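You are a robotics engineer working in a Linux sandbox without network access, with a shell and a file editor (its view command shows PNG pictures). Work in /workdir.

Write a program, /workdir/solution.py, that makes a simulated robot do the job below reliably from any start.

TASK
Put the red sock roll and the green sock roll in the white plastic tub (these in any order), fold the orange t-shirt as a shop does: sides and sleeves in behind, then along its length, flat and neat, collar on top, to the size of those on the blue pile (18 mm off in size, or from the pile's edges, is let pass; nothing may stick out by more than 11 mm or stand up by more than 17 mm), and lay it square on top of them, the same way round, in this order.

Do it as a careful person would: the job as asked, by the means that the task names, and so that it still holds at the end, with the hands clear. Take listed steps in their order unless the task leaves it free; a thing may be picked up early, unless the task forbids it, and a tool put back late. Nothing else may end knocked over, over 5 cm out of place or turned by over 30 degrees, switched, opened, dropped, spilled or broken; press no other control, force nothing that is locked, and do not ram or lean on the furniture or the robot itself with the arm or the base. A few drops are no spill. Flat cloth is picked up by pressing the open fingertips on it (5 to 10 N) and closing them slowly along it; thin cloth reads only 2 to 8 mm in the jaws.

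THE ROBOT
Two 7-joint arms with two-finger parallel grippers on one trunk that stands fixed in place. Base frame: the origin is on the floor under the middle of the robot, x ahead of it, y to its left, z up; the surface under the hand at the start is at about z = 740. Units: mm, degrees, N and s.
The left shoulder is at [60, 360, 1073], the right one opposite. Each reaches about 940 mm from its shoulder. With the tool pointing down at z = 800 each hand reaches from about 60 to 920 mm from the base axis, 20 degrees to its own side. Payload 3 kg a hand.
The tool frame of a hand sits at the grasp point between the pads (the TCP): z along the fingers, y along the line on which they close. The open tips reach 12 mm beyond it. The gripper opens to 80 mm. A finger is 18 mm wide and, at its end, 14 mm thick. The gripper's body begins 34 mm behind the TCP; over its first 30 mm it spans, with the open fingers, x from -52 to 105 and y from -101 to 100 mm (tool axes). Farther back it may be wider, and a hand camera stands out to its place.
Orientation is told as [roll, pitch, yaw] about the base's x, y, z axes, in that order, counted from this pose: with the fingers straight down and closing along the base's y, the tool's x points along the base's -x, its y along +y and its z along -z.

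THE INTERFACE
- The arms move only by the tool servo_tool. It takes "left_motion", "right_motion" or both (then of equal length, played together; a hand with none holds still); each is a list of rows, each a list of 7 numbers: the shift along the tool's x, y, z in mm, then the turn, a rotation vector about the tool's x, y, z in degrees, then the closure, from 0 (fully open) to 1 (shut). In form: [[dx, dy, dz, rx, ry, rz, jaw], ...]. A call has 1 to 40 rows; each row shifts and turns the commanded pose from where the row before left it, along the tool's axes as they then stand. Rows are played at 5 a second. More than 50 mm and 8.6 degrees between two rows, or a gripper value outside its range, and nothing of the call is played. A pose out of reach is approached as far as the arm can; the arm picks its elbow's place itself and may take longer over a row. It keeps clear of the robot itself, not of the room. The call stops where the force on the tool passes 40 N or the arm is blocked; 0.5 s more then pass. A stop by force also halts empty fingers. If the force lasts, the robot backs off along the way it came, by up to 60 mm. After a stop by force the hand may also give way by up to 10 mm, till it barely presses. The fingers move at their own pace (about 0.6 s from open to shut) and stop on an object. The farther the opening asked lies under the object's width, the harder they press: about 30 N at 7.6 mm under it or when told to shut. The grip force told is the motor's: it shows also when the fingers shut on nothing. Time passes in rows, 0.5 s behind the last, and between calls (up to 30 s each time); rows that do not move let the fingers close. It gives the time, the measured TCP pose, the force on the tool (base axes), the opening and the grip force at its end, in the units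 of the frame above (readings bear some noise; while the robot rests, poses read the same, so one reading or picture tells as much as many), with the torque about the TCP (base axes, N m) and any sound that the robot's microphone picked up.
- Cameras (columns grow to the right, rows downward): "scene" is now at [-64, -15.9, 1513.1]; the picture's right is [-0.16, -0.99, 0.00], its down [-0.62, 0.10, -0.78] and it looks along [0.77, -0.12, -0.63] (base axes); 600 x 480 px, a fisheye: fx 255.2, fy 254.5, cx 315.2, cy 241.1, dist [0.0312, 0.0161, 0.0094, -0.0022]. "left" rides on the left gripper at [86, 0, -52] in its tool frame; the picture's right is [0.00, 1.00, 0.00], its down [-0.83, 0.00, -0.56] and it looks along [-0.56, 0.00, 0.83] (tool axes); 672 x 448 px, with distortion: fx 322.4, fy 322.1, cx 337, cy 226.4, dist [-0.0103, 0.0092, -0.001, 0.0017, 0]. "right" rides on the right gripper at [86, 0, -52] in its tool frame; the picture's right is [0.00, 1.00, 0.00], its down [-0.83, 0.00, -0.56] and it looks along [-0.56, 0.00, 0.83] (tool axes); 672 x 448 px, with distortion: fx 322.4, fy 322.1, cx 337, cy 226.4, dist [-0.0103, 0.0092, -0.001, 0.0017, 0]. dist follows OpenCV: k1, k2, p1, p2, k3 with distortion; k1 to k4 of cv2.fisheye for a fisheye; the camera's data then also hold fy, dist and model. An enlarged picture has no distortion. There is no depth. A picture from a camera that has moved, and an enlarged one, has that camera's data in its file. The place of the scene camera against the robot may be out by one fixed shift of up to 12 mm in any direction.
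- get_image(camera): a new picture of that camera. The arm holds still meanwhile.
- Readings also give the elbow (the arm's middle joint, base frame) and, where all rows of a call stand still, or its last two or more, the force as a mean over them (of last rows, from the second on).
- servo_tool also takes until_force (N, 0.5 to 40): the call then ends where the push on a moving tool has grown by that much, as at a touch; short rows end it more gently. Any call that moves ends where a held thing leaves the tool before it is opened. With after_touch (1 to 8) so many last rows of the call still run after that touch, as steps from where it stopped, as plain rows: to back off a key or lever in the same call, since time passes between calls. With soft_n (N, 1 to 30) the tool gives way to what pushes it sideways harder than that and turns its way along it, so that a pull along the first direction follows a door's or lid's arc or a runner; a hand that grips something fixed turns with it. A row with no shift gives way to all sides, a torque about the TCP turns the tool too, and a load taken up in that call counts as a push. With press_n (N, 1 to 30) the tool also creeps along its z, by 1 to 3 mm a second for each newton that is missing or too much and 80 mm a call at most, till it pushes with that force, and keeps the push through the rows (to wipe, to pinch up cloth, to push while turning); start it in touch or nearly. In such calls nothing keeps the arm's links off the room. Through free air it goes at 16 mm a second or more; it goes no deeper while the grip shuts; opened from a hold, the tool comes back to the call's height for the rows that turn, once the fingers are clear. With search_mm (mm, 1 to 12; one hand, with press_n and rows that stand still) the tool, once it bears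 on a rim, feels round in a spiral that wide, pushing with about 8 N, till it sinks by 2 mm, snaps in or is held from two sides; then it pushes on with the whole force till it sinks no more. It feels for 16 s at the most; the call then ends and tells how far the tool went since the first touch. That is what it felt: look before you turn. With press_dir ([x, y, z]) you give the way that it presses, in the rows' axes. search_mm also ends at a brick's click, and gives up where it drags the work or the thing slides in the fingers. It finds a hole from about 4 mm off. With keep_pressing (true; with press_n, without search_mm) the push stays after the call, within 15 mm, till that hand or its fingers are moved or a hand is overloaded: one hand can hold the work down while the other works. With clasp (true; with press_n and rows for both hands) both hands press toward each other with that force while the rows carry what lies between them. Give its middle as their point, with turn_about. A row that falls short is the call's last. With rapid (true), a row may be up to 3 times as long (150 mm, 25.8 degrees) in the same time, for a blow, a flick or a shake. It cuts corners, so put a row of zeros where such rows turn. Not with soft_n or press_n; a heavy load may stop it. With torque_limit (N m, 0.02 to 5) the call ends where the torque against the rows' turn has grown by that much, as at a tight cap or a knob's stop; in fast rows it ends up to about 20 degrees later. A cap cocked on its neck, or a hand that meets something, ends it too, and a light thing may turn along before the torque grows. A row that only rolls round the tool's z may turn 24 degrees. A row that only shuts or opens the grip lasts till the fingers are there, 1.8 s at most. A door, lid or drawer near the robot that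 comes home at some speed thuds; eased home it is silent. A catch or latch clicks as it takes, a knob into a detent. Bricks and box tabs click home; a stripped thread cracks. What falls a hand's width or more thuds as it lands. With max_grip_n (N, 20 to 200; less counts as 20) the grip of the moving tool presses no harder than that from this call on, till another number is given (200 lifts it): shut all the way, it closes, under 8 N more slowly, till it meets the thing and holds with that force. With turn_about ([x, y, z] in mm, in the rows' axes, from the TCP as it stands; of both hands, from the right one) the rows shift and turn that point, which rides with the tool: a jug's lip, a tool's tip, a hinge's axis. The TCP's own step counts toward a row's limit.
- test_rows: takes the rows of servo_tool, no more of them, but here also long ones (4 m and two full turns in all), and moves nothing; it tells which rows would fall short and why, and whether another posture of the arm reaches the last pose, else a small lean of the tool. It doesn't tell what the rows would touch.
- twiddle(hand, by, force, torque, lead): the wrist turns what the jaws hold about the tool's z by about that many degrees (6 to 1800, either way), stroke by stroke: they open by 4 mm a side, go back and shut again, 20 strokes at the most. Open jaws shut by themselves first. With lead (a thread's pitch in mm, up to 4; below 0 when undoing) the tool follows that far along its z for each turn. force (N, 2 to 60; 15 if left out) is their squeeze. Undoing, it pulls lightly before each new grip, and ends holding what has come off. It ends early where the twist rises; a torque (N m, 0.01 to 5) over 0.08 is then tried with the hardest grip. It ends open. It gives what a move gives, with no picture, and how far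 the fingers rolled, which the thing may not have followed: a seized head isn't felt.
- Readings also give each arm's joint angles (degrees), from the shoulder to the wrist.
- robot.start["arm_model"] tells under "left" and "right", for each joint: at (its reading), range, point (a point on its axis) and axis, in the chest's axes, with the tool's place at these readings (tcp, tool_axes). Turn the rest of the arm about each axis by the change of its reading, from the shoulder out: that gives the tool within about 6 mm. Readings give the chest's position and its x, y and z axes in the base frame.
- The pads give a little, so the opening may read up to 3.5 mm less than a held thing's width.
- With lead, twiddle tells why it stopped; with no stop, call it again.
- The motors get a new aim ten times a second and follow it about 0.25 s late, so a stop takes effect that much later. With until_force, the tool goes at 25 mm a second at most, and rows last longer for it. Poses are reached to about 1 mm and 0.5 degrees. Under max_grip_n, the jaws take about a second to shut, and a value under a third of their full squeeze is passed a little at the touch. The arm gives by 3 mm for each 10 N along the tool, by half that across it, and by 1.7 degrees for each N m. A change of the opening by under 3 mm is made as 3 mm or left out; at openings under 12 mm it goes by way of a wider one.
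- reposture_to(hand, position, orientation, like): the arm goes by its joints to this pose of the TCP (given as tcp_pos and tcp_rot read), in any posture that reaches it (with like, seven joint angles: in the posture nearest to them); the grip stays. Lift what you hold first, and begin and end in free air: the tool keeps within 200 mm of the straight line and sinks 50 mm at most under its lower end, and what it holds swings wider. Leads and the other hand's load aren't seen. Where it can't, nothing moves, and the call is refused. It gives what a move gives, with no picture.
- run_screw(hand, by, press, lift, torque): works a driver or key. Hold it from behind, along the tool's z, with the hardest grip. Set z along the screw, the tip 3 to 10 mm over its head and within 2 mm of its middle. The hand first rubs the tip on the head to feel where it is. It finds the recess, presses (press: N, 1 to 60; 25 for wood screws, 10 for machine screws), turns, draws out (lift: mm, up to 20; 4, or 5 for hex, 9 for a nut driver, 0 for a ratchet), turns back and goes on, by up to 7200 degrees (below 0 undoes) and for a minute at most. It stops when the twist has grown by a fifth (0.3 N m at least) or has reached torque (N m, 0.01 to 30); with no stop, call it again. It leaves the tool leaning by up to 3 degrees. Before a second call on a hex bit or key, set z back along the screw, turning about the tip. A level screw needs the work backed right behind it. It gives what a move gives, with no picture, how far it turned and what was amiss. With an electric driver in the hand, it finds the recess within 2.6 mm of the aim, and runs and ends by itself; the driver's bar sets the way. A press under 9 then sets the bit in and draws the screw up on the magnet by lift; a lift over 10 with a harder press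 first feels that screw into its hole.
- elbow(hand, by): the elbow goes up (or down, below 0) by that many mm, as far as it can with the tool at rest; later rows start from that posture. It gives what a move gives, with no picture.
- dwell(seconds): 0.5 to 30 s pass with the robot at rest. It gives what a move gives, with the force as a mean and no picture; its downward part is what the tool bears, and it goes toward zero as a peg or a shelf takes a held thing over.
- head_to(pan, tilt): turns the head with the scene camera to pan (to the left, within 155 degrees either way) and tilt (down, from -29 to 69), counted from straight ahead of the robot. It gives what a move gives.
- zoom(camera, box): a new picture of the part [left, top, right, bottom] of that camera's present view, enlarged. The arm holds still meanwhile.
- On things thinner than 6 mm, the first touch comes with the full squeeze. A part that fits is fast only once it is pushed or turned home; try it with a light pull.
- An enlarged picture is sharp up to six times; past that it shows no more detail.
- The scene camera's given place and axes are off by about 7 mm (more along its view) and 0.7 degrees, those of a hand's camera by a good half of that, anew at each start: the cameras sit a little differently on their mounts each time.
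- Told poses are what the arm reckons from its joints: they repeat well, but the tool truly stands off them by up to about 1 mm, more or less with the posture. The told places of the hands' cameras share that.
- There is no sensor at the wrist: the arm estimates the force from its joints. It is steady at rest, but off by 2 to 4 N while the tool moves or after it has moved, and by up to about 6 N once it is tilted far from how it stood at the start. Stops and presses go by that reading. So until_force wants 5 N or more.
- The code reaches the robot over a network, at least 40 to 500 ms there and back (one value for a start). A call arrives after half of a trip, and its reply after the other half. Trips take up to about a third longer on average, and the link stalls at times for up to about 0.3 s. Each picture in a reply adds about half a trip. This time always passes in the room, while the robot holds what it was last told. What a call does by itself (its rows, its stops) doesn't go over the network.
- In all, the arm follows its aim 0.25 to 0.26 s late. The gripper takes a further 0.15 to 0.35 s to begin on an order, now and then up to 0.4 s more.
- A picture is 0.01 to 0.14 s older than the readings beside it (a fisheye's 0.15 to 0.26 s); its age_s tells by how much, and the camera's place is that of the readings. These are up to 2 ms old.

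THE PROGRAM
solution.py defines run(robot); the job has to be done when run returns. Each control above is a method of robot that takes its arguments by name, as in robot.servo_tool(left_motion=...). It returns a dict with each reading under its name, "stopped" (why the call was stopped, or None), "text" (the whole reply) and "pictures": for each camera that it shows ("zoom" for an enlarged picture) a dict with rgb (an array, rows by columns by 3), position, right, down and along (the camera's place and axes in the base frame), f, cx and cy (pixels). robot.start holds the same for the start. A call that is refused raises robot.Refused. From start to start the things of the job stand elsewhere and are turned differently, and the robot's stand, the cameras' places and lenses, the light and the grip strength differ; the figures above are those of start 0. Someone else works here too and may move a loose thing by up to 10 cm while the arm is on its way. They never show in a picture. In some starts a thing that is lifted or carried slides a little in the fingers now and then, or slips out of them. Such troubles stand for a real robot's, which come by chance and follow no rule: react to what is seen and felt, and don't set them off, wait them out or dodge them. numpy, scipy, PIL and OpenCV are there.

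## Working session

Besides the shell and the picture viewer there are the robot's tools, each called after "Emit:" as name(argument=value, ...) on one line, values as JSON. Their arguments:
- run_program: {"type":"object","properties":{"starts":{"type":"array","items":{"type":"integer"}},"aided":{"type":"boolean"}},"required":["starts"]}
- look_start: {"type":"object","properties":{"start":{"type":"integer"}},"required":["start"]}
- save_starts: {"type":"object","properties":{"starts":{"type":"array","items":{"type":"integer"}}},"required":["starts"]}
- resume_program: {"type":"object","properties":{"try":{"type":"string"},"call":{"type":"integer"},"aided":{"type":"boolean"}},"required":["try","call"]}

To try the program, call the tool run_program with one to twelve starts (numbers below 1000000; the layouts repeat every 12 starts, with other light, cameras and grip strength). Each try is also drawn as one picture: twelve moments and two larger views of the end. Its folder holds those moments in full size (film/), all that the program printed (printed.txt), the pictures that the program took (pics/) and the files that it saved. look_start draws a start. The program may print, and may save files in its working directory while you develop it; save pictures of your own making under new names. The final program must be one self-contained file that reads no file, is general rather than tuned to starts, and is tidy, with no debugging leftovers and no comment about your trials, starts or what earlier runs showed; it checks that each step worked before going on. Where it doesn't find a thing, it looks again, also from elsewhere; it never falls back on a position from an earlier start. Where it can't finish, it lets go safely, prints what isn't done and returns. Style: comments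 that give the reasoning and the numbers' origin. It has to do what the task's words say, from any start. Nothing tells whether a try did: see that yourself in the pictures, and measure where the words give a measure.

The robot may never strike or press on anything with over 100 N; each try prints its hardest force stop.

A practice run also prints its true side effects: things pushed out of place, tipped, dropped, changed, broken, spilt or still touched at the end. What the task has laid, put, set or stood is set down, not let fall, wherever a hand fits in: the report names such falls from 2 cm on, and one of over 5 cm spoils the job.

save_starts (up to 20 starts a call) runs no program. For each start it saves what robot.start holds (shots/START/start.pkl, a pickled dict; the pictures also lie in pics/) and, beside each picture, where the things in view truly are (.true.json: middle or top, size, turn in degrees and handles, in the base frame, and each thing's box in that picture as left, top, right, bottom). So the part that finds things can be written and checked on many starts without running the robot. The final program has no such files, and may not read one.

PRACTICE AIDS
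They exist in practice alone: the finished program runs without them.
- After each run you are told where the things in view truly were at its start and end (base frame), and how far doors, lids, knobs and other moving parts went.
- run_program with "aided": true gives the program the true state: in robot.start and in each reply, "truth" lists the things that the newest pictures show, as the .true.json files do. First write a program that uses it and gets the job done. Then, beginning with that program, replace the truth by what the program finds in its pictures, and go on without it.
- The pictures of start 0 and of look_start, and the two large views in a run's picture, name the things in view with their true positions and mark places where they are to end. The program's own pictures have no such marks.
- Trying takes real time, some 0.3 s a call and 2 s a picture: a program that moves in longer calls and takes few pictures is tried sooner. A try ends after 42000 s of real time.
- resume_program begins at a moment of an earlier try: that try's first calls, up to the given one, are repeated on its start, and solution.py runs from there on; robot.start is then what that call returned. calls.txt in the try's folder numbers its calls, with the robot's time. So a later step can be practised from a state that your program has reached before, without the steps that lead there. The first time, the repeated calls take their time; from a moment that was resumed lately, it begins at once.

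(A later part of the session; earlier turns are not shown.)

```bash
cd /workdir && cat src/c_vision.py src/d_cell.py
```

```text
# ---------------------------------------------------------------- seeing
# Pictures are redrawn as plans: views from straight above of a level plane, GRID mm to a pixel,
# with the far side up and the robot's left on the left.

GRID = 1.5
PLAN_X = 1270.0 - GRID * np.arange(560)
PLAN_Y = 750.0 - GRID * np.arange(1060)


def project(picture, points):
    """Column and row at which points of the base frame appear in a picture."""
    d = np.asarray(points, float) - picture["position"]
    depth = np.maximum(d @ picture["along"], 1e-6)
    x, y = d @ picture["right"] / depth, d @ picture["down"] / depth
    if picture.get("model") == "fisheye":
        r = np.hypot(x, y) + 1e-9
        t, k = np.arctan(r), picture["dist"]
        s = t * (1 + k[0] * t ** 2 + k[1] * t ** 4 + k[2] * t ** 6 + k[3] * t ** 8) / r
        x, y = x * s, y * s
    elif "dist" in picture:
        k1, k2, p1, p2, k3 = picture["dist"]
        r2 = np.minimum(x * x + y * y, 4.0)
        s = 1 + k1 * r2 + k2 * r2 ** 2 + k3 * r2 ** 3
        x, y = (x * s + 2 * p1 * x * y + p2 * (r2 + 2 * x * x), y * s + p1 * (r2 + 2 * y * y) + 2 * p2 * x * y)
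    return picture["cx"] + picture["f"] * x, picture["cy"] + picture.get("fy", picture["f"]) * y


def to_base(rows, columns):
    return np.stack([PLAN_X[0] - GRID * np.asarray(rows), PLAN_Y[0] - GRID * np.asarray(columns)], -1)


def to_plan(points):
    """Column and row in a plan of flat points."""
    points = np.asarray(points, float)
    return np.stack([(PLAN_Y[0] - points[..., 1]) / GRID, (PLAN_X[0] - points[..., 0]) / GRID], -1)


def plan(picture, z, layer):
    """A layer (an array the size of the picture) redrawn on the level plane at height z."""
    grid = np.stack(np.broadcast_arrays(PLAN_X[:, None], PLAN_Y[None, :], z), -1).astype(np.float32)
    u, v = project(picture, grid)
    return cv2.remap(layer, u.astype(np.float32), v.astype(np.float32), cv2.INTER_LINEAR)


def unhidden(picture):
    """Pixels of a hand camera that its own open fingers, low on both sides, cannot cover."""
    v, u = np.indices(picture["rgb"].shape[:2])
    down, aside = (v - picture["cy"]) / picture["f"], np.abs(u - picture["cx"]) / picture["f"]
    return (down < 0.245) | (aside < 0.32) | (aside > 0.4 + down)


def tints(picture):
    """Log red/green, log blue/green and log brightness, each less that of the wooden top.

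    Ratios do not change in a shadow, and taking the wood's off removes the camera's colour cast.
    """
    logs = np.log(cv2.GaussianBlur(picture["rgb"], (0, 0), 0.7).astype(np.float32) + 3)
    t = np.dstack([logs[..., 0] - logs[..., 1], logs[..., 2] - logs[..., 1], logs[..., 1]])
    # The wood is sought among the pixels that show the plane of the top within the arms' reach.
    # Under all casts its ratios lie near 0.22 and -0.33, so the search starts there.
    u, v = project(picture, np.mgrid[560:1100:6, -450:350:6, TABLE:TABLE + 1].reshape(3, -1).T)
    seen = (u >= 0) & (u < t.shape[1]) & (v >= 0) & (v < t.shape[0])
    some, wood = t[v[seen].astype(int), u[seen].astype(int)], np.array([0.22, -0.33, 4.8])
    for spread in (0.13, 0.09, 0.06):
        near = (np.abs(some[:, :2] - wood[:2]).max(1) < spread) & (some[:, 2] > 4.0)
        if near.sum() > 50:
            wood = np.median(some[near], axis=0)
    return t - wood.astype(np.float32)


def coloured(picture, colour):
    """Mask of a colour. The bounds lie about half way between its tints and the wood's (0, 0)."""
    red, blue, light = np.moveaxis(tints(picture), -1, 0)
    if colour == "orange":                    # tints about (0.16, -0.41)
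        mask = (red - blue > 0.27) & (blue < -0.14) & (red > -0.02) & (red < 0.45) & (light > -2.0)
    elif colour == "red":                     # (0.73, 0.23)
        mask = (red > 0.42) & (light > -1.8)
    elif colour == "green":                   # (-0.66, -0.15)
        mask = (red < -0.3) & (blue < 0.12) & (red + blue < -0.35) & (light > -1.8)
    elif colour == "blue":                    # (-0.48, 0.6), against grey as well
        mask = (blue - red > 0.72) & (blue > 0.35)
    elif colour == "wood":
        mask = (np.abs(red) < 0.13) & (np.abs(blue) < 0.14) & (light > -1.0)
    else:                                     # white or grey, (-0.2, 0.25)
        mask = (blue - red > 0.2) & (blue - red < 0.72) & (blue > 0.08) & (light > -1.6)
    return mask.astype(np.float32)


def patches(mask, least):
    """The connected patches of a plan mask with at least that area (mm2), largest first."""
    count, labels, stats, _ = cv2.connectedComponentsWithStats(mask.astype(np.uint8), connectivity=4)
    order = sorted(range(1, count), key=lambda k: -stats[k, cv2.CC_STAT_AREA])
    return [labels == k for k in order if stats[k, cv2.CC_STAT_AREA] * GRID ** 2 >= least]


def points_of(mask):
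    return to_base(*np.nonzero(mask))


def opened(mask, size):
    disc = cv2.getStructuringElement(cv2.MORPH_ELLIPSE, (size, size))
    return cv2.morphologyEx(mask.astype(np.uint8), cv2.MORPH_OPEN, disc) > 0


def box_round(points, top):
    middle, (a, b), turn = cv2.minAreaRect(points.astype(np.float32))
    return Box(middle, wrap(turn if a >= b else turn + 90, 180), max(a, b) + GRID, min(a, b) + GRID, top)


# Colour, the lowest and highest level of its outline, its top, its rough length and width, and by
# what share these may be off. A roll is oval, so its width depends on how it lies.
THINGS = {
    "red sock roll": ("red", 754.0, 770.0, 785.0, 66.0, 42.0, 0.4),
    "green sock roll": ("green", 754.0, 770.0, 785.0, 66.0, 42.0, 0.4),
    "tub": ("grey", 750.0, 785.0, 785.0, 182.0, 129.0, 0.25),
    "basket": ("grey", 750.0, 800.0, 800.0, 310.0, 234.0, 0.15),
    "pile": ("blue", 750.0, 776.0, 781.0, 226.0, 205.0, 0.25),
    "full pile": ("blue", 750.0, 790.0, 781.0, 240.0, 214.0, 0.45),
}
# What lies in or on a thing belongs to its footprint.
CONTENTS = {"basket": ("orange",), "tub": ("red", "green"), "full pile": ("orange",)}


def find_box(picture, name, left_edge=np.inf):
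    """The footprint of a thing that is wholly in view, or None.

    Redrawn at its top's height, a thing's sides smear toward the camera; redrawn at its foot's,
    away from it. What both plans share is the footprint. Past the table's left edge lies the room,
    which is as grey as the basket.
    """
    colour, low, high, top, length, width, leeway = THINGS[name]
    mask, clear = coloured(picture, colour), unhidden(picture).astype(np.float32)
    for content in CONTENTS.get(name, ()):
        mask = np.maximum(mask, cv2.dilate(coloured(picture, content), np.ones((5, 5))))
    shared = (plan(picture, low, mask * clear) > 0.5) & (plan(picture, high, mask * clear) > 0.5) & (PLAN_Y < left_edge)
    unseen = np.minimum(plan(picture, low, clear), plan(picture, high, clear)) < 0.5
    unseen = cv2.dilate(unseen.astype(np.uint8), np.ones((5, 5))) > 0
    for patch in patches(opened(binary_fill_holes(shared), 19 if name == "basket" else 3), 0.45 * length * width):
        box = box_round(points_of(patch), top)
        # A thing that touches the edge of the view may be cut off, so its size must fit closely.
        allowed = 0.06 if (patch & unseen).any() else leeway
        if max(abs(box.length / length - 1), abs(box.width / width - 1)) < allowed:
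            return box
    return None


def table_edges(picture):
    """The least x and the greatest y of the top, as far as the picture shows it."""
    top = points_of(patches(opened(plan(picture, TABLE, coloured(picture, "wood")) > 0.5, 7), 0.0)[0])
    return np.percentile(top[:, 0], 0.3) - GRID, np.percentile(top[:, 1], 99.85) + GRID


def remounted(picture, error):
    """The picture's camera data corrected by a mount error (shift in mm, turn in degrees; tool axes)."""
    tool = picture["tool"]
    turn = tool @ Rotation.from_rotvec(error[3:], degrees=True).as_matrix() @ tool.T
    return dict(picture, position=picture["position"] + tool @ error[:3],
                **{axis: turn @ picture[axis] for axis in ("right", "down", "along")})


def wood_grain(picture):
    """The grain of the bare top in the plan, and where it can be trusted."""
    t = tints(picture)
    bare = (np.abs(t[..., :2]).max(-1) < 0.16) & unhidden(picture)
    bare = cv2.morphologyEx(bare.astype(np.uint8), cv2.MORPH_CLOSE, np.ones((3, 3)))
    light = plan(picture, TABLE, np.ascontiguousarray(t[..., 2]))
    trusted = cv2.erode((plan(picture, TABLE, bare.astype(np.float32)) > 0.9).astype(np.uint8), np.ones((13, 13)))
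    return (cv2.GaussianBlur(light, (0, 0), 0.8) - cv2.GaussianBlur(light, (0, 0), 4.0)) * trusted, trusted


def grain_matches(first, second, half=22, search=18):
    """Pairs of flat points that show the same spot of grain in two plans, with how sharply they fit."""
    (grain, trusted), (other, also) = first, second
    share = cv2.blur((trusted & also).astype(np.float32), (2 * half + 1, 2 * half + 1))
    edge, pairs = half + search, []
    for i in range(edge, share.shape[0] - edge, half):
        for j in range(edge, share.shape[1] - edge, half):
            if share[i, j] < 0.9:
                continue
            score = cv2.matchTemplate(other[i - edge:i + edge + 1, j - edge:j + edge + 1],
                                      grain[i - half:i + half + 1, j - half:j + half + 1], cv2.TM_CCORR_NORMED)
            r, c = np.unravel_index(np.argmax(score), score.shape)
            if score[r, c] < 0.4 or min(r, c) == 0 or max(r, c) == 2 * search:
                continue
            # A parabola through the peak gives its place between pixels and its sharpness.
            before, after = np.array([score[r - 1, c], score[r, c - 1]]), np.array([score[r + 1, c], score[r, c + 1]])
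            bend = 2 * score[r, c] - before - after + 1e-6
            shift = np.array([r, c]) - search + (after - before) / (2 * bend)
            pairs.append((to_base(i, j), to_base(i + shift[0], j + shift[1]), np.sqrt(bend)))
    return pairs


def mount_errors(pictures):
    """Each hand camera's error on its mount, from views of the top with the wrists turned differently.

    The told places are off by about 4 mm and 0.4 degrees, which is over 10 mm on the table. The
    true mounts are those with which all views put each spot of grain in the same place.
    """
    part = {"left": slice(0, 6), "right": slice(6, 12)}
    likely = np.tile([4.0] * 3 + [0.4] * 3, 2)
    errors = np.zeros(12)
    for search in (18, 5):
        views = [remounted(p, errors[part[p["hand"]]]) for p in pictures]
        grains = [wood_grain(v) for v in views]
        links = []
        for a in range(len(views)):
            for b in range(a):
                pairs = grain_matches(grains[a], grains[b], search=search)
                if pairs:
                    here, there, weight = map(np.array, zip(*pairs))
                    rays = [(np.c_[flat, np.full(len(flat), TABLE)] - views[k]["position"]) @ camera_axes(views[k])
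                            for k, flat in ((a, here), (b, there))]
                    links.append((a, b, *rays, weight))
        if not links:
            break

        def misfit(trial):
            cameras = [remounted(p, trial[part[p["hand"]]]) for p in pictures]
            rest = [(on_table(cameras[a], ra) - on_table(cameras[b], rb)) * w * 3 for a, b, ra, rb, w in links]
            return np.concatenate([r.ravel() for r in rest] + [trial / likely])

        errors = least_squares(misfit, errors, loss="cauchy" if search < 10 else "soft_l1", x_scale=likely).x
    return {hand: errors[part[hand]] for hand in HANDS}


def camera_axes(picture):
    return np.stack([picture["right"], picture["down"], picture["along"]], 1)


def on_table(picture, rays):
    rays = rays @ camera_axes(picture).T
    return picture["position"][:2] + rays[:, :2] * ((TABLE - picture["position"][2]) / rays[:, 2:])


# ---------------------------------------------------------------- the work place

CLEAR = TABLE + 115                           # tips at this height pass over all that is on the table


class Cell:
    """The robot at its table: its arms, its corrected cameras and what it has found there."""

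    def __init__(self, robot):
        self.robot = robot
        self.arms = Arms(robot)
        self.errors = {h: np.zeros(6) for h in HANDS}
        self.boxes = {}                       # where the things are now
        self.home = {}                        # where those were that have been pushed aside
        self.front = None                     # x of the table's front edge
        self.left_edge = np.inf               # y of its left edge
        self.lane = None                      # y of the middle of the shirt when it lies open
        self.hem = None                       # and of its hem

    def picture(self, hand):
        raw = self.robot.get_image(camera=hand)["pictures"][hand]
        return remounted(dict(raw, hand=hand, tool=tool_axes(self.arms.at(hand))), self.errors[hand])

    def parked(self, hand):
        """High on the hand's own side, out of the other's way."""
        return pose((500.0, 540.0 * SIDE[hand]), TABLE + 290)

    def viewpoint(self, hand, y, lean=-10.0):
        """Leaned back a little at this height, the camera sees from the table's front edge to x = 930."""
        y = np.clip(y * SIDE[hand], -100.0, 540.0) * SIDE[hand]
        return pose((670.0, y), TABLE + 363, lean=(lean, 0.0))

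    def travel(self, **goals):
        """Take empty hands to poses in free air, rising first where they are low."""
        here = {h: self.arms.at(h) for h in goals}
        low = {h: changed(p, z=CLEAR) for h, p in here.items() if p[2] < CLEAR - 5}
        self.arms.must(*([low] if low else []), goals)

    def view(self, hand, y, lean=-10.0):
        goals, other = {hand: self.viewpoint(hand, y, lean)}, OTHER[hand]
        if abs(self.arms.at(other)[1] - goals[hand][1]) < 330 and not self.arms.holds(other):
            goals[other] = self.parked(other)
        self.travel(**goals)
        return self.picture(hand)

    def find(self, name, hand, picture=None):
        """Look for a thing: in the picture at hand, where it was last seen, then along the table."""
        box = find_box(picture, name, self.left_edge) if picture else None
        places = [(hand, self.boxes[name].middle[1])] if name in self.boxes else []
        places += [(h, y * SIDE[h]) for h in (hand, OTHER[hand]) for y in (330.0, 130.0, 530.0)]
        for h, y in places:
            far = name == "tub" or name in self.boxes and self.boxes[name].middle[0] > 850
            for lean in (14.0, 26.0) if far else (-6.0, -16.0):
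                box = box or find_box(self.view(h, y, lean), name, self.left_edge)
        if box is None:
            raise Trouble("the %s was not found" % name)
        if "pile" in name and name in self.boxes:     # its outline does not tell its collar from its sides
            box = box.turned_like(self.boxes[name].turn)
        self.boxes[name] = box
        return box

    def survey(self):
        """Calibrate both hand cameras on the bare middle of the table, then find its edges and the things."""
        pictures = []
        for hand in HANDS:
            side = SIDE[hand]
            for goal in (pose((640.0, 130.0 * side), TABLE + 358, 0.0, lean=(-10.0, 0.0)),
                         pose((660.0, 60.0 * side), TABLE + 218, -90.0 * side),
                         pose((705.0, 40.0 * side), TABLE + 248, -180.0 * side, lean=(25.0, 0.0))):
                self.arms.must({hand: goal, OTHER[hand]: self.parked(OTHER[hand])})
                pictures.append(self.picture(hand))
        self.errors = mount_errors(pictures)
        self.front = self.arms.front = table_edges(remounted(pictures[0], self.errors["left"]))[0]
        self.travel(**{h: self.viewpoint(h, 350.0 * SIDE[h], -6.0) for h in HANDS})
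        picture = self.picture("left")
        self.left_edge = table_edges(picture)[1]
        self.find("basket", "left", picture)
        self.find("pile", "right", self.picture("right"))

    def obstacles(self):
        return [self.boxes[name] for name in ("basket", "pile", "tub") if name in self.boxes]

    def push(self, name, hand, contact, places):
        """Bring the hand against a thing, move that through these places and look where it is.

        contact(box, play) is the hand's pose against the box, or that many mm short of it. Both
        open fingers bear on the thing, 94 mm apart, so that it takes the hand's turn as well.
        """
        box = self.boxes[name]
        self.home.setdefault(name.split()[-1], box)
        start = contact(box, 18.0)
        self.travel(**{hand: changed(start, z=CLEAR)})
        if self.arms.go({hand: changed(start, z=box.top + 32), "speed": 30}, {hand: start, "speed": 14}):
            legs = [{hand: contact(place, 0.0), "speed": 22} for place in places]
            # A light thing judders as it slides, which can trip the force stop on the way.
            if not self.arms.go({hand: contact(box, 0.0), "speed": 9}, *legs) and len(legs) == 1:
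                self.arms.go(*legs)
            here = self.arms.at(hand)
            self.arms.go({hand: changed(here, xy=here[:2] + (contact(places[-1], 12.0) - contact(places[-1], 0.0))[:2])})
            self.boxes[name] = places[-1]
        return self.find(name, hand)

    def move_basket(self, goal, within):
        """Push the empty basket away by its near wall, or draw it back by the inside of that wall."""
        def contact(box, play):
            # Half a finger is 9 mm. The tips reach 22 mm below the rim, so the body stays above it.
            beyond = -7 - play if way[0] > 0 else 20 + play
            return pose(box.middle + (beyond - box.length / 2) * heading(box.turn), box.top - 22, box.turn)

        for _ in range(3):
            way = goal.middle - self.boxes["basket"].middle
            if np.linalg.norm(way) > within:
                self.push("basket", "left", contact, [goal])

    def push_pile(self, name, face, aside, places):
        """Push the pile by its lower shirt, which carries what lies on it.

        The face is counted in quarter turns from the fold's, and the hand bears on it that far aside.
        """
        # The folded shirts narrow toward the fold, so their sides slant by about 4 degrees.
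        slant = (0, 86, 180, -86)[face % 4]
        # The lean keeps all but the tips off the upper layers. The wrist cannot wind so far that
        # the camera is always on the outside, and over the pile it needs more lean.
        flip, lean = (0, 15.0) if min(wrap(p.turn + slant) for p in places) > -45 else (180, 22.0)

        def contact(box, play):
            inward = wrap(box.turn + slant)
            xy = box.middle - ((112 if face % 2 else 124) + play) * heading(inward) + aside * across(heading(inward))
            return pose(xy, TABLE + 11, inward + flip, OPEN, lean * heading(inward))

        return self.push(name, "right", contact, places)

    def turn_pile(self, name, turn, side):
        """Turn the pile by pushing it in arcs along the table, to the left (side 1) or right (-1).

        It follows an arc of 210 mm radius if the hand bears 40 mm off its middle. Half way the next
        face takes over. A quarter turn takes it 300 mm along, and 35 mm toward the robot on the way left.
        """
        for _ in range(4):
            box = self.boxes[name]
            if abs(turn - box.turn) < 12:
                return
            sense = np.sign(turn - box.turn)
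            face = round((90 * side - box.turn - 15 * sense) / 90)
            inward = box.turn + 90 * face
            step = sense * min(abs(turn - box.turn), 50 + 4 * side + sense * (90 * side - inward))
            centre = box.middle + sense * 210 * across(heading(inward))
            self.push_pile(name, face, -sense * 40, [box.moved(centre - sense * 210 * across(heading(inward + t)), box.turn + t)
                                                     for t in np.linspace(0, step, 5)[1:]])

    def slide_pile(self, name, goal, within):
        """Push the pile until it is seen within that many mm of the box goal, and half as many degrees."""
        for _ in range(4):
            box = self.boxes[name]
            way = goal.middle - box.middle
            if np.linalg.norm(way) < within and abs(goal.turn - box.turn) < within / 2:
                return
            # The far face is out of reach.
            face = max((k for k in range(4) if heading(box.turn + 90 * k)[0] > -0.7), key=lambda k: way @ heading(box.turn + 90 * k))
            inward = heading(goal.turn + 90 * face)
            # It takes a run to steer the pile or to turn it. What is too much is pushed back next.
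            run = max(1.5 * abs(way @ across(inward)), 2.5 * abs(goal.turn - box.turn))
            extra = max(0.0, run - way @ inward) if abs(inward[1]) > 0.7 else 0.0
            self.push_pile(name, face, 0.0, [goal.moved(goal.middle + extra * inward, goal.turn)])
```

```bash
cd /workdir && cat src/e_socks.py src/f_outline.py src/g_cloth.py
```

```text
# ---------------------------------------------------------------- socks
# The tub stands at the end of the arm's reach. The hand gets there only leaning outward, and it
# can lean only with its camera on the far side. So a roll is taken across its width with that
# lean, turned to point away from the robot and set down in one half of the tub.

SOCKS = ("red sock roll", "green sock roll")
SOCK_SLOT = 35.0                              # half a roll and some play from the tub's middle
SOCK_FREE = 60.0                              # a roll is 53 mm wide when the jaws stop squeezing it
SOCK_OFFSET = 6.0                             # gripped this far toward its near end, for reach
SOCK_LEAN = 26.0


def over_tub(cell, hand, opening):
    """Look down into the tub from above its near side, and note where it stands now.

    A held roll hides the lower half of the picture. What is left spans 210 mm of the table, so
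    a tub that was moved may take a second look from farther out or in.
    """
    tub = cell.boxes["tub"]
    out = unit(tub.middle - shoulder(hand)[:2])
    for short in (120.0, 60.0, 180.0, 230.0):
        cell.travel(**{hand: pose(tub.middle - short * out, TABLE + 310, bearing(out) - 180 * SIDE[hand], opening, 25 * out)})
        picture = cell.picture(hand)
        seen = find_box(picture, "tub")
        if seen:
            cell.boxes["tub"] = seen
            return picture
    raise Trouble("the tub is out of sight")


def socks_in_tub(cell, picture):
    """The middles of the rolls that lie in the tub."""
    inside = {}
    for name in SOCKS:
        points = points_of(opened(plan(picture, TABLE + 30, coloured(picture, THINGS[name][0])) > 0.5, 3))
        # A wall or the other roll may hide much of a roll, whose outline has 3000 mm2.
        if len(points) * GRID ** 2 > 500 and cell.boxes["tub"].gap(np.median(points, axis=0)) < -8:
            inside[name] = np.median(points, axis=0)
    return inside


def sock_grip(cell, hand, sock, others):
    """The best grip on a roll, and whether it is across its width. Where that has no room, it is by its ends."""
    pile = cell.boxes["pile"]
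    level = pile.top if pile.gap(sock.middle) < 0 else TABLE
    options = []
    for crosswise, opening, cost in ((True, 76.0, 0.0), (True, 64.0, 4.0), (False, OPEN, 25.0)):
        # The camera goes to the side that needs the least winding of the wrist.
        yaw = -100 * SIDE[hand] + wrap(sock.turn + 90 * (not crosswise) + 100 * SIDE[hand], 180)
        for lean in np.arange(SOCK_LEAN, -1.0, -2.0):
            p = reachable(hand, pose(sock.middle + crosswise * SOCK_OFFSET * heading(yaw), level + 15, yaw, opening, -lean * heading(yaw)))
            p[2] = max(p[2], touching(p, level)[2] + 3)
            # A cant lifts one finger off the roll's middle. The lean is wanted in the tub.
            cant, room = abs(p[4:6] @ across(heading(yaw))), clearance(p, cell.obstacles() + others)
            options.append((cost + 1.5 * cant + 0.4 * (SOCK_LEAN - lean) + 6 * max(0.0, 5 - room), len(options), p, crosswise))
    return min(options)[2:]


def move_sock_aside(cell, hand, others):
    """Set the held roll down where there is room all round it, well within reach and lying along the table."""
    arms, here = cell.arms, cell.arms.at(hand)
    spots = [np.array([cell.front + x, here[1] + y]) for x in (90.0, 160.0) for y in (0.0, -100.0, 100.0, 200.0)]
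    spot = max(spots, key=lambda s: min(90.0, *(box.gap(s) for box in cell.obstacles() + others)))
    down = pose(spot, TABLE + 16, 180 * round(here[3] / 180), SHUT)
    arms.must({hand: changed(down, z=CLEAR)}, {hand: changed(down, z=down[2] + 25), "speed": 25})
    arms.go({hand: down, "speed": 8}, until_force=7)
    arms.go({hand: changed(arms.at(hand), opening=OPEN)})
    return spot


def take_sock(cell, hand, name):
    """Take a roll across its width. False if the hand ends empty."""
    arms = cell.arms
    sock = cell.find(name, hand)
    for _ in range(5):
        yaw = -100 * SIDE[hand] + wrap(sock.turn + 100 * SIDE[hand], 180)
        cell.travel(**{hand: pose(sock.middle + 50 * heading(yaw), TABLE + 125, yaw, OPEN, -12 * heading(yaw))})
        # A last look from close by, in case the roll was moved while the arm was on its way.
        picture = cell.picture(hand)
        again = find_box(picture, name)
        if again is None or np.linalg.norm(again.middle - sock.middle) > 8 or abs(wrap(again.turn - sock.turn, 180)) > 12:
            sock = cell.boxes[name] = again or cell.find(name, hand)
            continue
        other = coloured(picture, THINGS[SOCKS[name == SOCKS[0]]][0]) * unhidden(picture)
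        others = [box_round(points_of(patch), again.top) for patch in patches(opened(plan(picture, TABLE + 22, other) > 0.5, 3), 400.0)]
        grip, crosswise = sock_grip(cell, hand, again, others)
        note("sock", again, *others, grip, crosswise)
        arms.must({hand: changed(grip, z=grip[2] + 50)})
        arms.go({hand: grip, "speed": 10}, until_force=10)
        if arms.at(hand)[2] < grip[2] + 8:
            arms.go({hand: changed(arms.at(hand), opening=SHUT)})
        arms.go({hand: changed(arms.at(hand), z=grip[2] + 100), "speed": 30})
        if not arms.holds(hand) or crosswise:
            return arms.holds(hand)
        cell.boxes[name] = again.moved(move_sock_aside(cell, hand, others), 90.0)
        sock = cell.find(name, hand)
    return False


def set_sock_down(cell, hand, taken):
    """Set the held roll in the half of the tub that is free. Returns without it if it was lost."""
    arms = cell.arms
    over_tub(cell, hand, SHUT)
    tub = cell.boxes["tub"]
    along = heading(tub.turn)
    out = across(along) * np.sign(across(along) @ (tub.middle - shoulder(hand)[:2]))
    slots = [tub.middle + s * SOCK_SLOT * along for s in (-1, 1)]
    slot = max(slots, key=lambda s: min([np.linalg.norm(s - t) for t in taken] or [np.linalg.norm(s - shoulder(hand)[:2])]))
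    # The tub is 119 mm wide inside and the roll 64 mm long, so the roll may lie 12 mm short of the middle.
    spot = pose(slot - (12 + SOCK_OFFSET) * out, TABLE + 19, arms.at(hand)[3], SHUT, SOCK_LEAN * out)
    spot[3] += wrap(bearing(-out) - spot[3])
    # With more lean the gripper's body comes down to the rim, and the roll is let go some mm higher.
    spot[2] += max(0.0, tub.top + 2 - body_points(reachable(hand, spot))[:, 2].min())
    arms.must({hand: changed(spot, z=TABLE + 100)}, {hand: changed(spot, z=TABLE + 68), "speed": 20})
    if arms.holds(hand):
        arms.go({hand: spot, "speed": 8}, until_force=7)
        arms.go({hand: changed(arms.at(hand), opening=SOCK_FREE)})
    arms.must({hand: changed(arms.at(hand), z=CLEAR), "speed": 25})


def put_socks_away(cell, hand="right"):
    cell.find("tub", hand)
    inside = {}
    for attempt in range(8):
        left_out = [name for name in SOCKS if name not in inside]
        if not left_out:
            return
        name = left_out[attempt % len(left_out)]
        try:
            if take_sock(cell, hand, name):
                set_sock_down(cell, hand, list(inside.values()))
        except Trouble as trouble:
            print("socks:", trouble)
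        if cell.arms.holds(hand):
            raise Trouble("no way to set the %s down" % name)
        inside = socks_in_tub(cell, over_tub(cell, hand, OPEN))
    raise Trouble("the sock rolls are not both in the tub")


# ---------------------------------------------------------------- the shirt's outline
# Points of the flat shirt are given as (aside, down): mm from its middle line and from the line
# through the collar's tips. The figures are measured on pictures of the shirt lying flat.

NECK = [(0, 18), (30, 13), (57, 0), (69, 11)]
SHOULDER = [(152, 44), (215, 80)]
CUFF = [(273, 127), (222, 212)]
HALF_WIDTH, LENGTH = 180.0, 485.0


def mirrored(points):
    return [(-aside, down) for aside, down in reversed(points)]


# Stretches of the outline, all running round the shirt the same way, for the side with aside > 0.
TOP_PART = mirrored(NECK[1:]) + NECK + SHOULDER
SLEEVE_PART = NECK + SHOULDER + CUFF
HEM_PART = [(HALF_WIDTH, LENGTH - 140), (HALF_WIDTH, LENGTH), (HALF_WIDTH - 170, LENGTH)]


class Lie:
    """How a flat part of the shirt lies: where its pattern's origin is, and the bearing of "down"."""

    def __init__(self, origin, turn, misfit=0.0):
        self.origin, self.turn, self.misfit = np.asarray(origin, float), turn, misfit

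    def at(self, points):
        points = np.asarray(points, float)
        return self.origin + points[..., 1:] * heading(self.turn) - points[..., :1] * across(heading(self.turn))

    def pattern(self, points):
        d = np.asarray(points, float) - self.origin
        return np.stack([-d @ across(heading(self.turn)), d @ heading(self.turn)], -1)


class Sight:
    """The shirt as one picture shows it on the level plane at height z."""

    def __init__(self, picture, z, front):
        self.picture, self.z = picture, z
        found = patches(opened(plan(picture, z, coloured(picture, "orange")) > 0.5, 3), 2500.0)
        if not found:
            raise Trouble("the shirt is not in view")
        self.mask = found[0]
        self.points = points_of(self.mask)
        # Where the cloth hangs over the table's edge or leaves the picture, its outline tells nothing.
        shown = plan(picture, z, unhidden(picture).astype(np.float32)) > 0.9
        self.known = (cv2.erode(shown.astype(np.uint8), np.ones((5, 5))) > 0) & (PLAN_X[:, None] > front)
        depth = [cv2.distanceTransform(m.astype(np.uint8), cv2.DIST_L2, 5) for m in (~self.mask, self.mask)]
        self.outside = GRID * (depth[0] - depth[1] + self.mask - 0.5)
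        contours = cv2.findContours(self.mask.astype(np.uint8), cv2.RETR_EXTERNAL, cv2.CHAIN_APPROX_NONE)[0]
        columns, rows = max(contours, key=len)[:, 0].T
        self.rim = to_base(rows, columns)[self.known[rows, columns]]

    def _errors(self, points, wanted, order):
        """By how much points are farther out of the cloth than wanted. Unseen ones count as 6 mm."""
        columns, rows = np.moveaxis(to_plan(points), -1, 0)
        error = map_coordinates(self.outside, [rows, columns], order=order, mode="nearest") - wanted
        return np.where(map_coordinates(self.known, [rows, columns], order=0), error, 6.0)

    def fit(self, part, side, turn, leeway):
        """The lie at which a stretch of the pattern, on that side (1 or -1), best follows the outline.

        Probes 4 mm inside and outside of the stretch are tried all along the outline and at all
        turns within the leeway, and the best tries are refined. The misfit is their mean error in mm.
        """
        corners = np.array(part, float)
        run = np.r_[0.0, np.cumsum(np.linalg.norm(np.diff(corners, axis=0), axis=1))]
        line = np.stack([np.interp(np.arange(0.0, run[-1], 8.0), run, c) for c in corners.T], 1)
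        step = np.gradient(line, axis=0)
        outward = np.c_[step[:, 1], -step[:, 0]] / np.linalg.norm(step, axis=1)[:, None]
        probes = np.vstack([line + 4 * outward, line - 4 * outward]) * (side, 1)
        wanted = np.repeat([4.0, -4.0], len(line))
        anchor = line[len(line) // 4] * (side, 1)
        tries = []
        for angle in np.arange(turn - leeway, turn + leeway + 1, 5.0):
            shape = Lie((0, 0), angle).at(probes - anchor)
            cost = np.minimum(np.abs(self._errors(self.rim[::3, None] + shape, wanted, 0)), 12).mean(1)
            tries.append((cost.min(), *self.rim[::3][cost.argmin()], angle))
        lies = []
        for _, *guess in sorted(tries)[:3]:
            best = least_squares(lambda g: self._errors(Lie(g[:2], g[2]).at(probes - anchor), wanted, 1), guess,
                                 loss="cauchy", f_scale=2.0, x_scale=(1, 1, 0.4), max_nfev=20)
            lies.append(Lie(Lie(best.x[:2], best.x[2]).at(-anchor), best.x[2], np.minimum(np.abs(best.fun), 12).mean()))
        return min(lies, key=lambda lie: lie.misfit)

    def tip(self, direction):
        """The shirt's farthest point that way, and the direction from it into the cloth."""
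        reach = self.points @ direction
        tip = self.points[reach > reach.max() - 3].mean(0)
        return tip, unit(self.points[np.linalg.norm(self.points - tip, axis=1) < 45].mean(0) - tip)

    def edge(self, lie, side, begin, end):
        """How far aside, at those two distances down, the straight line along one long edge runs."""
        aside, down = lie.pattern(self.points).T
        steps = np.arange(begin, end, 10.0)
        bands = [(d + 5, (side * aside[(down >= d) & (down < d + 10)]).max()) for d in steps if ((down >= d) & (down < d + 10)).any()]
        at, reach = np.array(bands).T
        line = least_squares(lambda k: np.interp(at, (begin, end), k) - reach, [np.median(reach)] * 2, loss="cauchy", f_scale=2.0)
        return side * line.x

    def ends(self, lie, aside):
        """How far down the cloth begins and ends on the line that far aside."""
        across_line, down = lie.pattern(self.points).T
        down = down[np.abs(across_line - aside) < 4]
        if len(down) < 100:
            raise Trouble("the shirt is not where its outline said")
        return np.percentile(down, [0.2, 99.8]) + (-GRID / 2, GRID / 2)

    def ring(self, lie):
        """How much darker than the cloth beside it the seam is that only the front's collar has.

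        That seam follows an ellipse 67 mm wide and 70 mm deep. It is sought within 8 mm of there,
        on the near side only, since a folded sleeve may lie on the other.
        """
        light = np.log(cv2.GaussianBlur(self.picture["rgb"][..., 1].astype(np.float32), (0, 0), 0.5) + 3)
        angles = np.radians(np.arange(-62.0, 0.0, 1.0))
        shifts = np.mgrid[-8:9:1.0, -3:14:1.0].reshape(2, -1).T[:, None]

        def along(grown):
            flat = lie.at(shifts + np.c_[(67 + grown) * np.sin(angles), (70 + grown) * np.cos(angles)])
            columns, rows = project(self.picture, np.dstack([flat, np.full(flat.shape[:2], self.z)]))
            return map_coordinates(light, [rows, columns], order=1, mode="nearest")

        return np.clip((along(-4.0) + along(9.0)) / 2 - along(0.0), -0.1, 0.1).mean(1).max()


# ---------------------------------------------------------------- handling cloth

PINCH_FORCE = 8.0                             # flat cloth wants 5 to 10 N
PINCH = 40.0                                  # opening that gathers a ridge of 20 mm between the pads
RIDGE = PINCH / 2
LOOSE = 48.0                                  # opening that lets a bunch of cloth go
AJAR = 16.0                                   # and one that just frees a ridge


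def pinch_pose(cell, hand, xy, ridge, opening=PINCH, slack=0.0):
    """The best pose that pinches up a ridge with about that bearing at the flat point xy.

    The hand leans where reach or the things on the table ask for it, rather about the line of
    closing than along it, since both tips should touch.
    """
    options = [(abs(tilt) + 3 * abs(cant) + 0.8 * abs(off) + 0.1 * abs(yaw - ridge), yaw, tilt, cant)
               for off in np.arange(-slack, slack + 1, 10.0) for k in range(-2, 3)
               for yaw in [ridge + off + 180 * k] if yaw_fits(hand, xy, yaw)
               for tilt in range(-36, 21, 4) for cant in (-12, -6, 0, 6, 12)]
    for _, yaw, tilt, cant in sorted(options):
        p = touching(pose(xy, TABLE, yaw, opening, tilt * heading(yaw) + cant * across(heading(yaw))))
        if wrist_distance(hand, p) <= WRIST_REACH and clearance(p, cell.obstacles()) >= 5:
            return p
    raise Trouble("the %s hand cannot pinch at %s" % (hand, np.round(xy)))


def pinch(cell, **grips):
    """Press the open tips on the cloth and shut them. A hand that caught nothing tries again, wider and slower."""
    arms = cell.arms

    def above(height, speed, **change):
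        return {**{h: changed(drawn_back(p, height), **change) for h, p in grips.items()}, "speed": speed}

    arms.must(above(85, ROW_SHIFT), above(35, 25), above(8, 14))
    for closing_rows, next_opening in ((1, 46.0), (3, 58.0), (3, None)):
        here = {h: arms.at(h) for h in grips}
        # Pressing creeps at 16 mm a second or more. Seven rows cover the last 8 mm and build up the force.
        if not arms.go({**here, "rows": 7}, {**{h: changed(p, opening=SHUT) for h, p in here.items()}, "rows": closing_rows},
                       press_n=PINCH_FORCE):
            arms.go({h: changed(arms.at(h), opening=SHUT) for h in grips})
        grips = {h: p for h, p in grips.items() if not arms.holds(h)}
        if not grips:
            return
        if next_opening:
            arms.must(above(8, 14, opening=SHUT), above(8, 14, opening=next_opening))
    raise Trouble("a pinch caught no cloth")


def pinch_tip(cell, hand, tip, inward):
    """Take a corner of the shirt, with the ridge running into the cloth."""
    ridge = -90 * SIDE[hand] + wrap(bearing(inward) + 90 * SIDE[hand])
    pinch(cell, **{hand: pinch_pose(cell, hand, tip + 17 * inward, ridge, 46.0, slack=40.0)})


def carry(cell, *legs, **options):
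    """Move hands that hold the shirt, and make sure that they still do."""
    holding = [h for h in HANDS if cell.arms.holds(h)]
    done = cell.arms.go(*legs, **options)
    if not all(cell.arms.holds(h) for h in holding if cell.arms.opening[h] == SHUT):
        raise Trouble("the shirt slipped out of the fingers")
    if not done and not options:
        raise Trouble("a move with the shirt was cut short: %s" % (cell.arms.now["stopped"] or "out of reach"))
    return done


def release(poses):
    """The legs that let the cloth go at these poses and rise from it."""
    loose = {h: changed(p, opening=LOOSE) for h, p in poses.items() if h in HANDS}
    return [loose, {**{h: changed(p, z=p[2] + 40) for h, p in loose.items()}, "speed": 20},
            {h: changed(p, z=max(p[2] + 60, CLEAR)) for h, p in loose.items()}]


def lay_off(poses, forward, stroke):
    """The legs that let a fold's edge go, so that it falls that way.

    As the fingers open, the hand moves on by the stroke, lest the rear one push the cloth back.
    """
    ajar = {h: changed(p, opening=AJAR) for h, p in poses.items() if h in HANDS}
    wide = {h: changed(p, xy=p[:2] + stroke * forward, opening=AJAR + 40) for h, p in ajar.items()}
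    return [ajar, {**wide, "rows": 3 if stroke else 1}, {**{h: changed(p, z=p[2] + 40) for h, p in wide.items()}, "speed": 16},
            {h: changed(p, z=p[2] + 105) for h, p in wide.items()}]


def keep_one(cell):
    """Open and park the hands, but for one that has hold of the shirt. Returns that hand, or None."""
    arms = cell.arms
    kept = next((h for h in HANDS if arms.holds(h)), None)
    idle = [h for h in HANDS if h != kept]
    arms.go({h: changed(arms.at(h), opening=OPEN) for h in idle})
    cell.travel(**{h: cell.parked(h) for h in idle})
    return kept


def look(cell, hand, y, z=TABLE + 3):
    return Sight(cell.view(hand, y), z, cell.front + 4)
```

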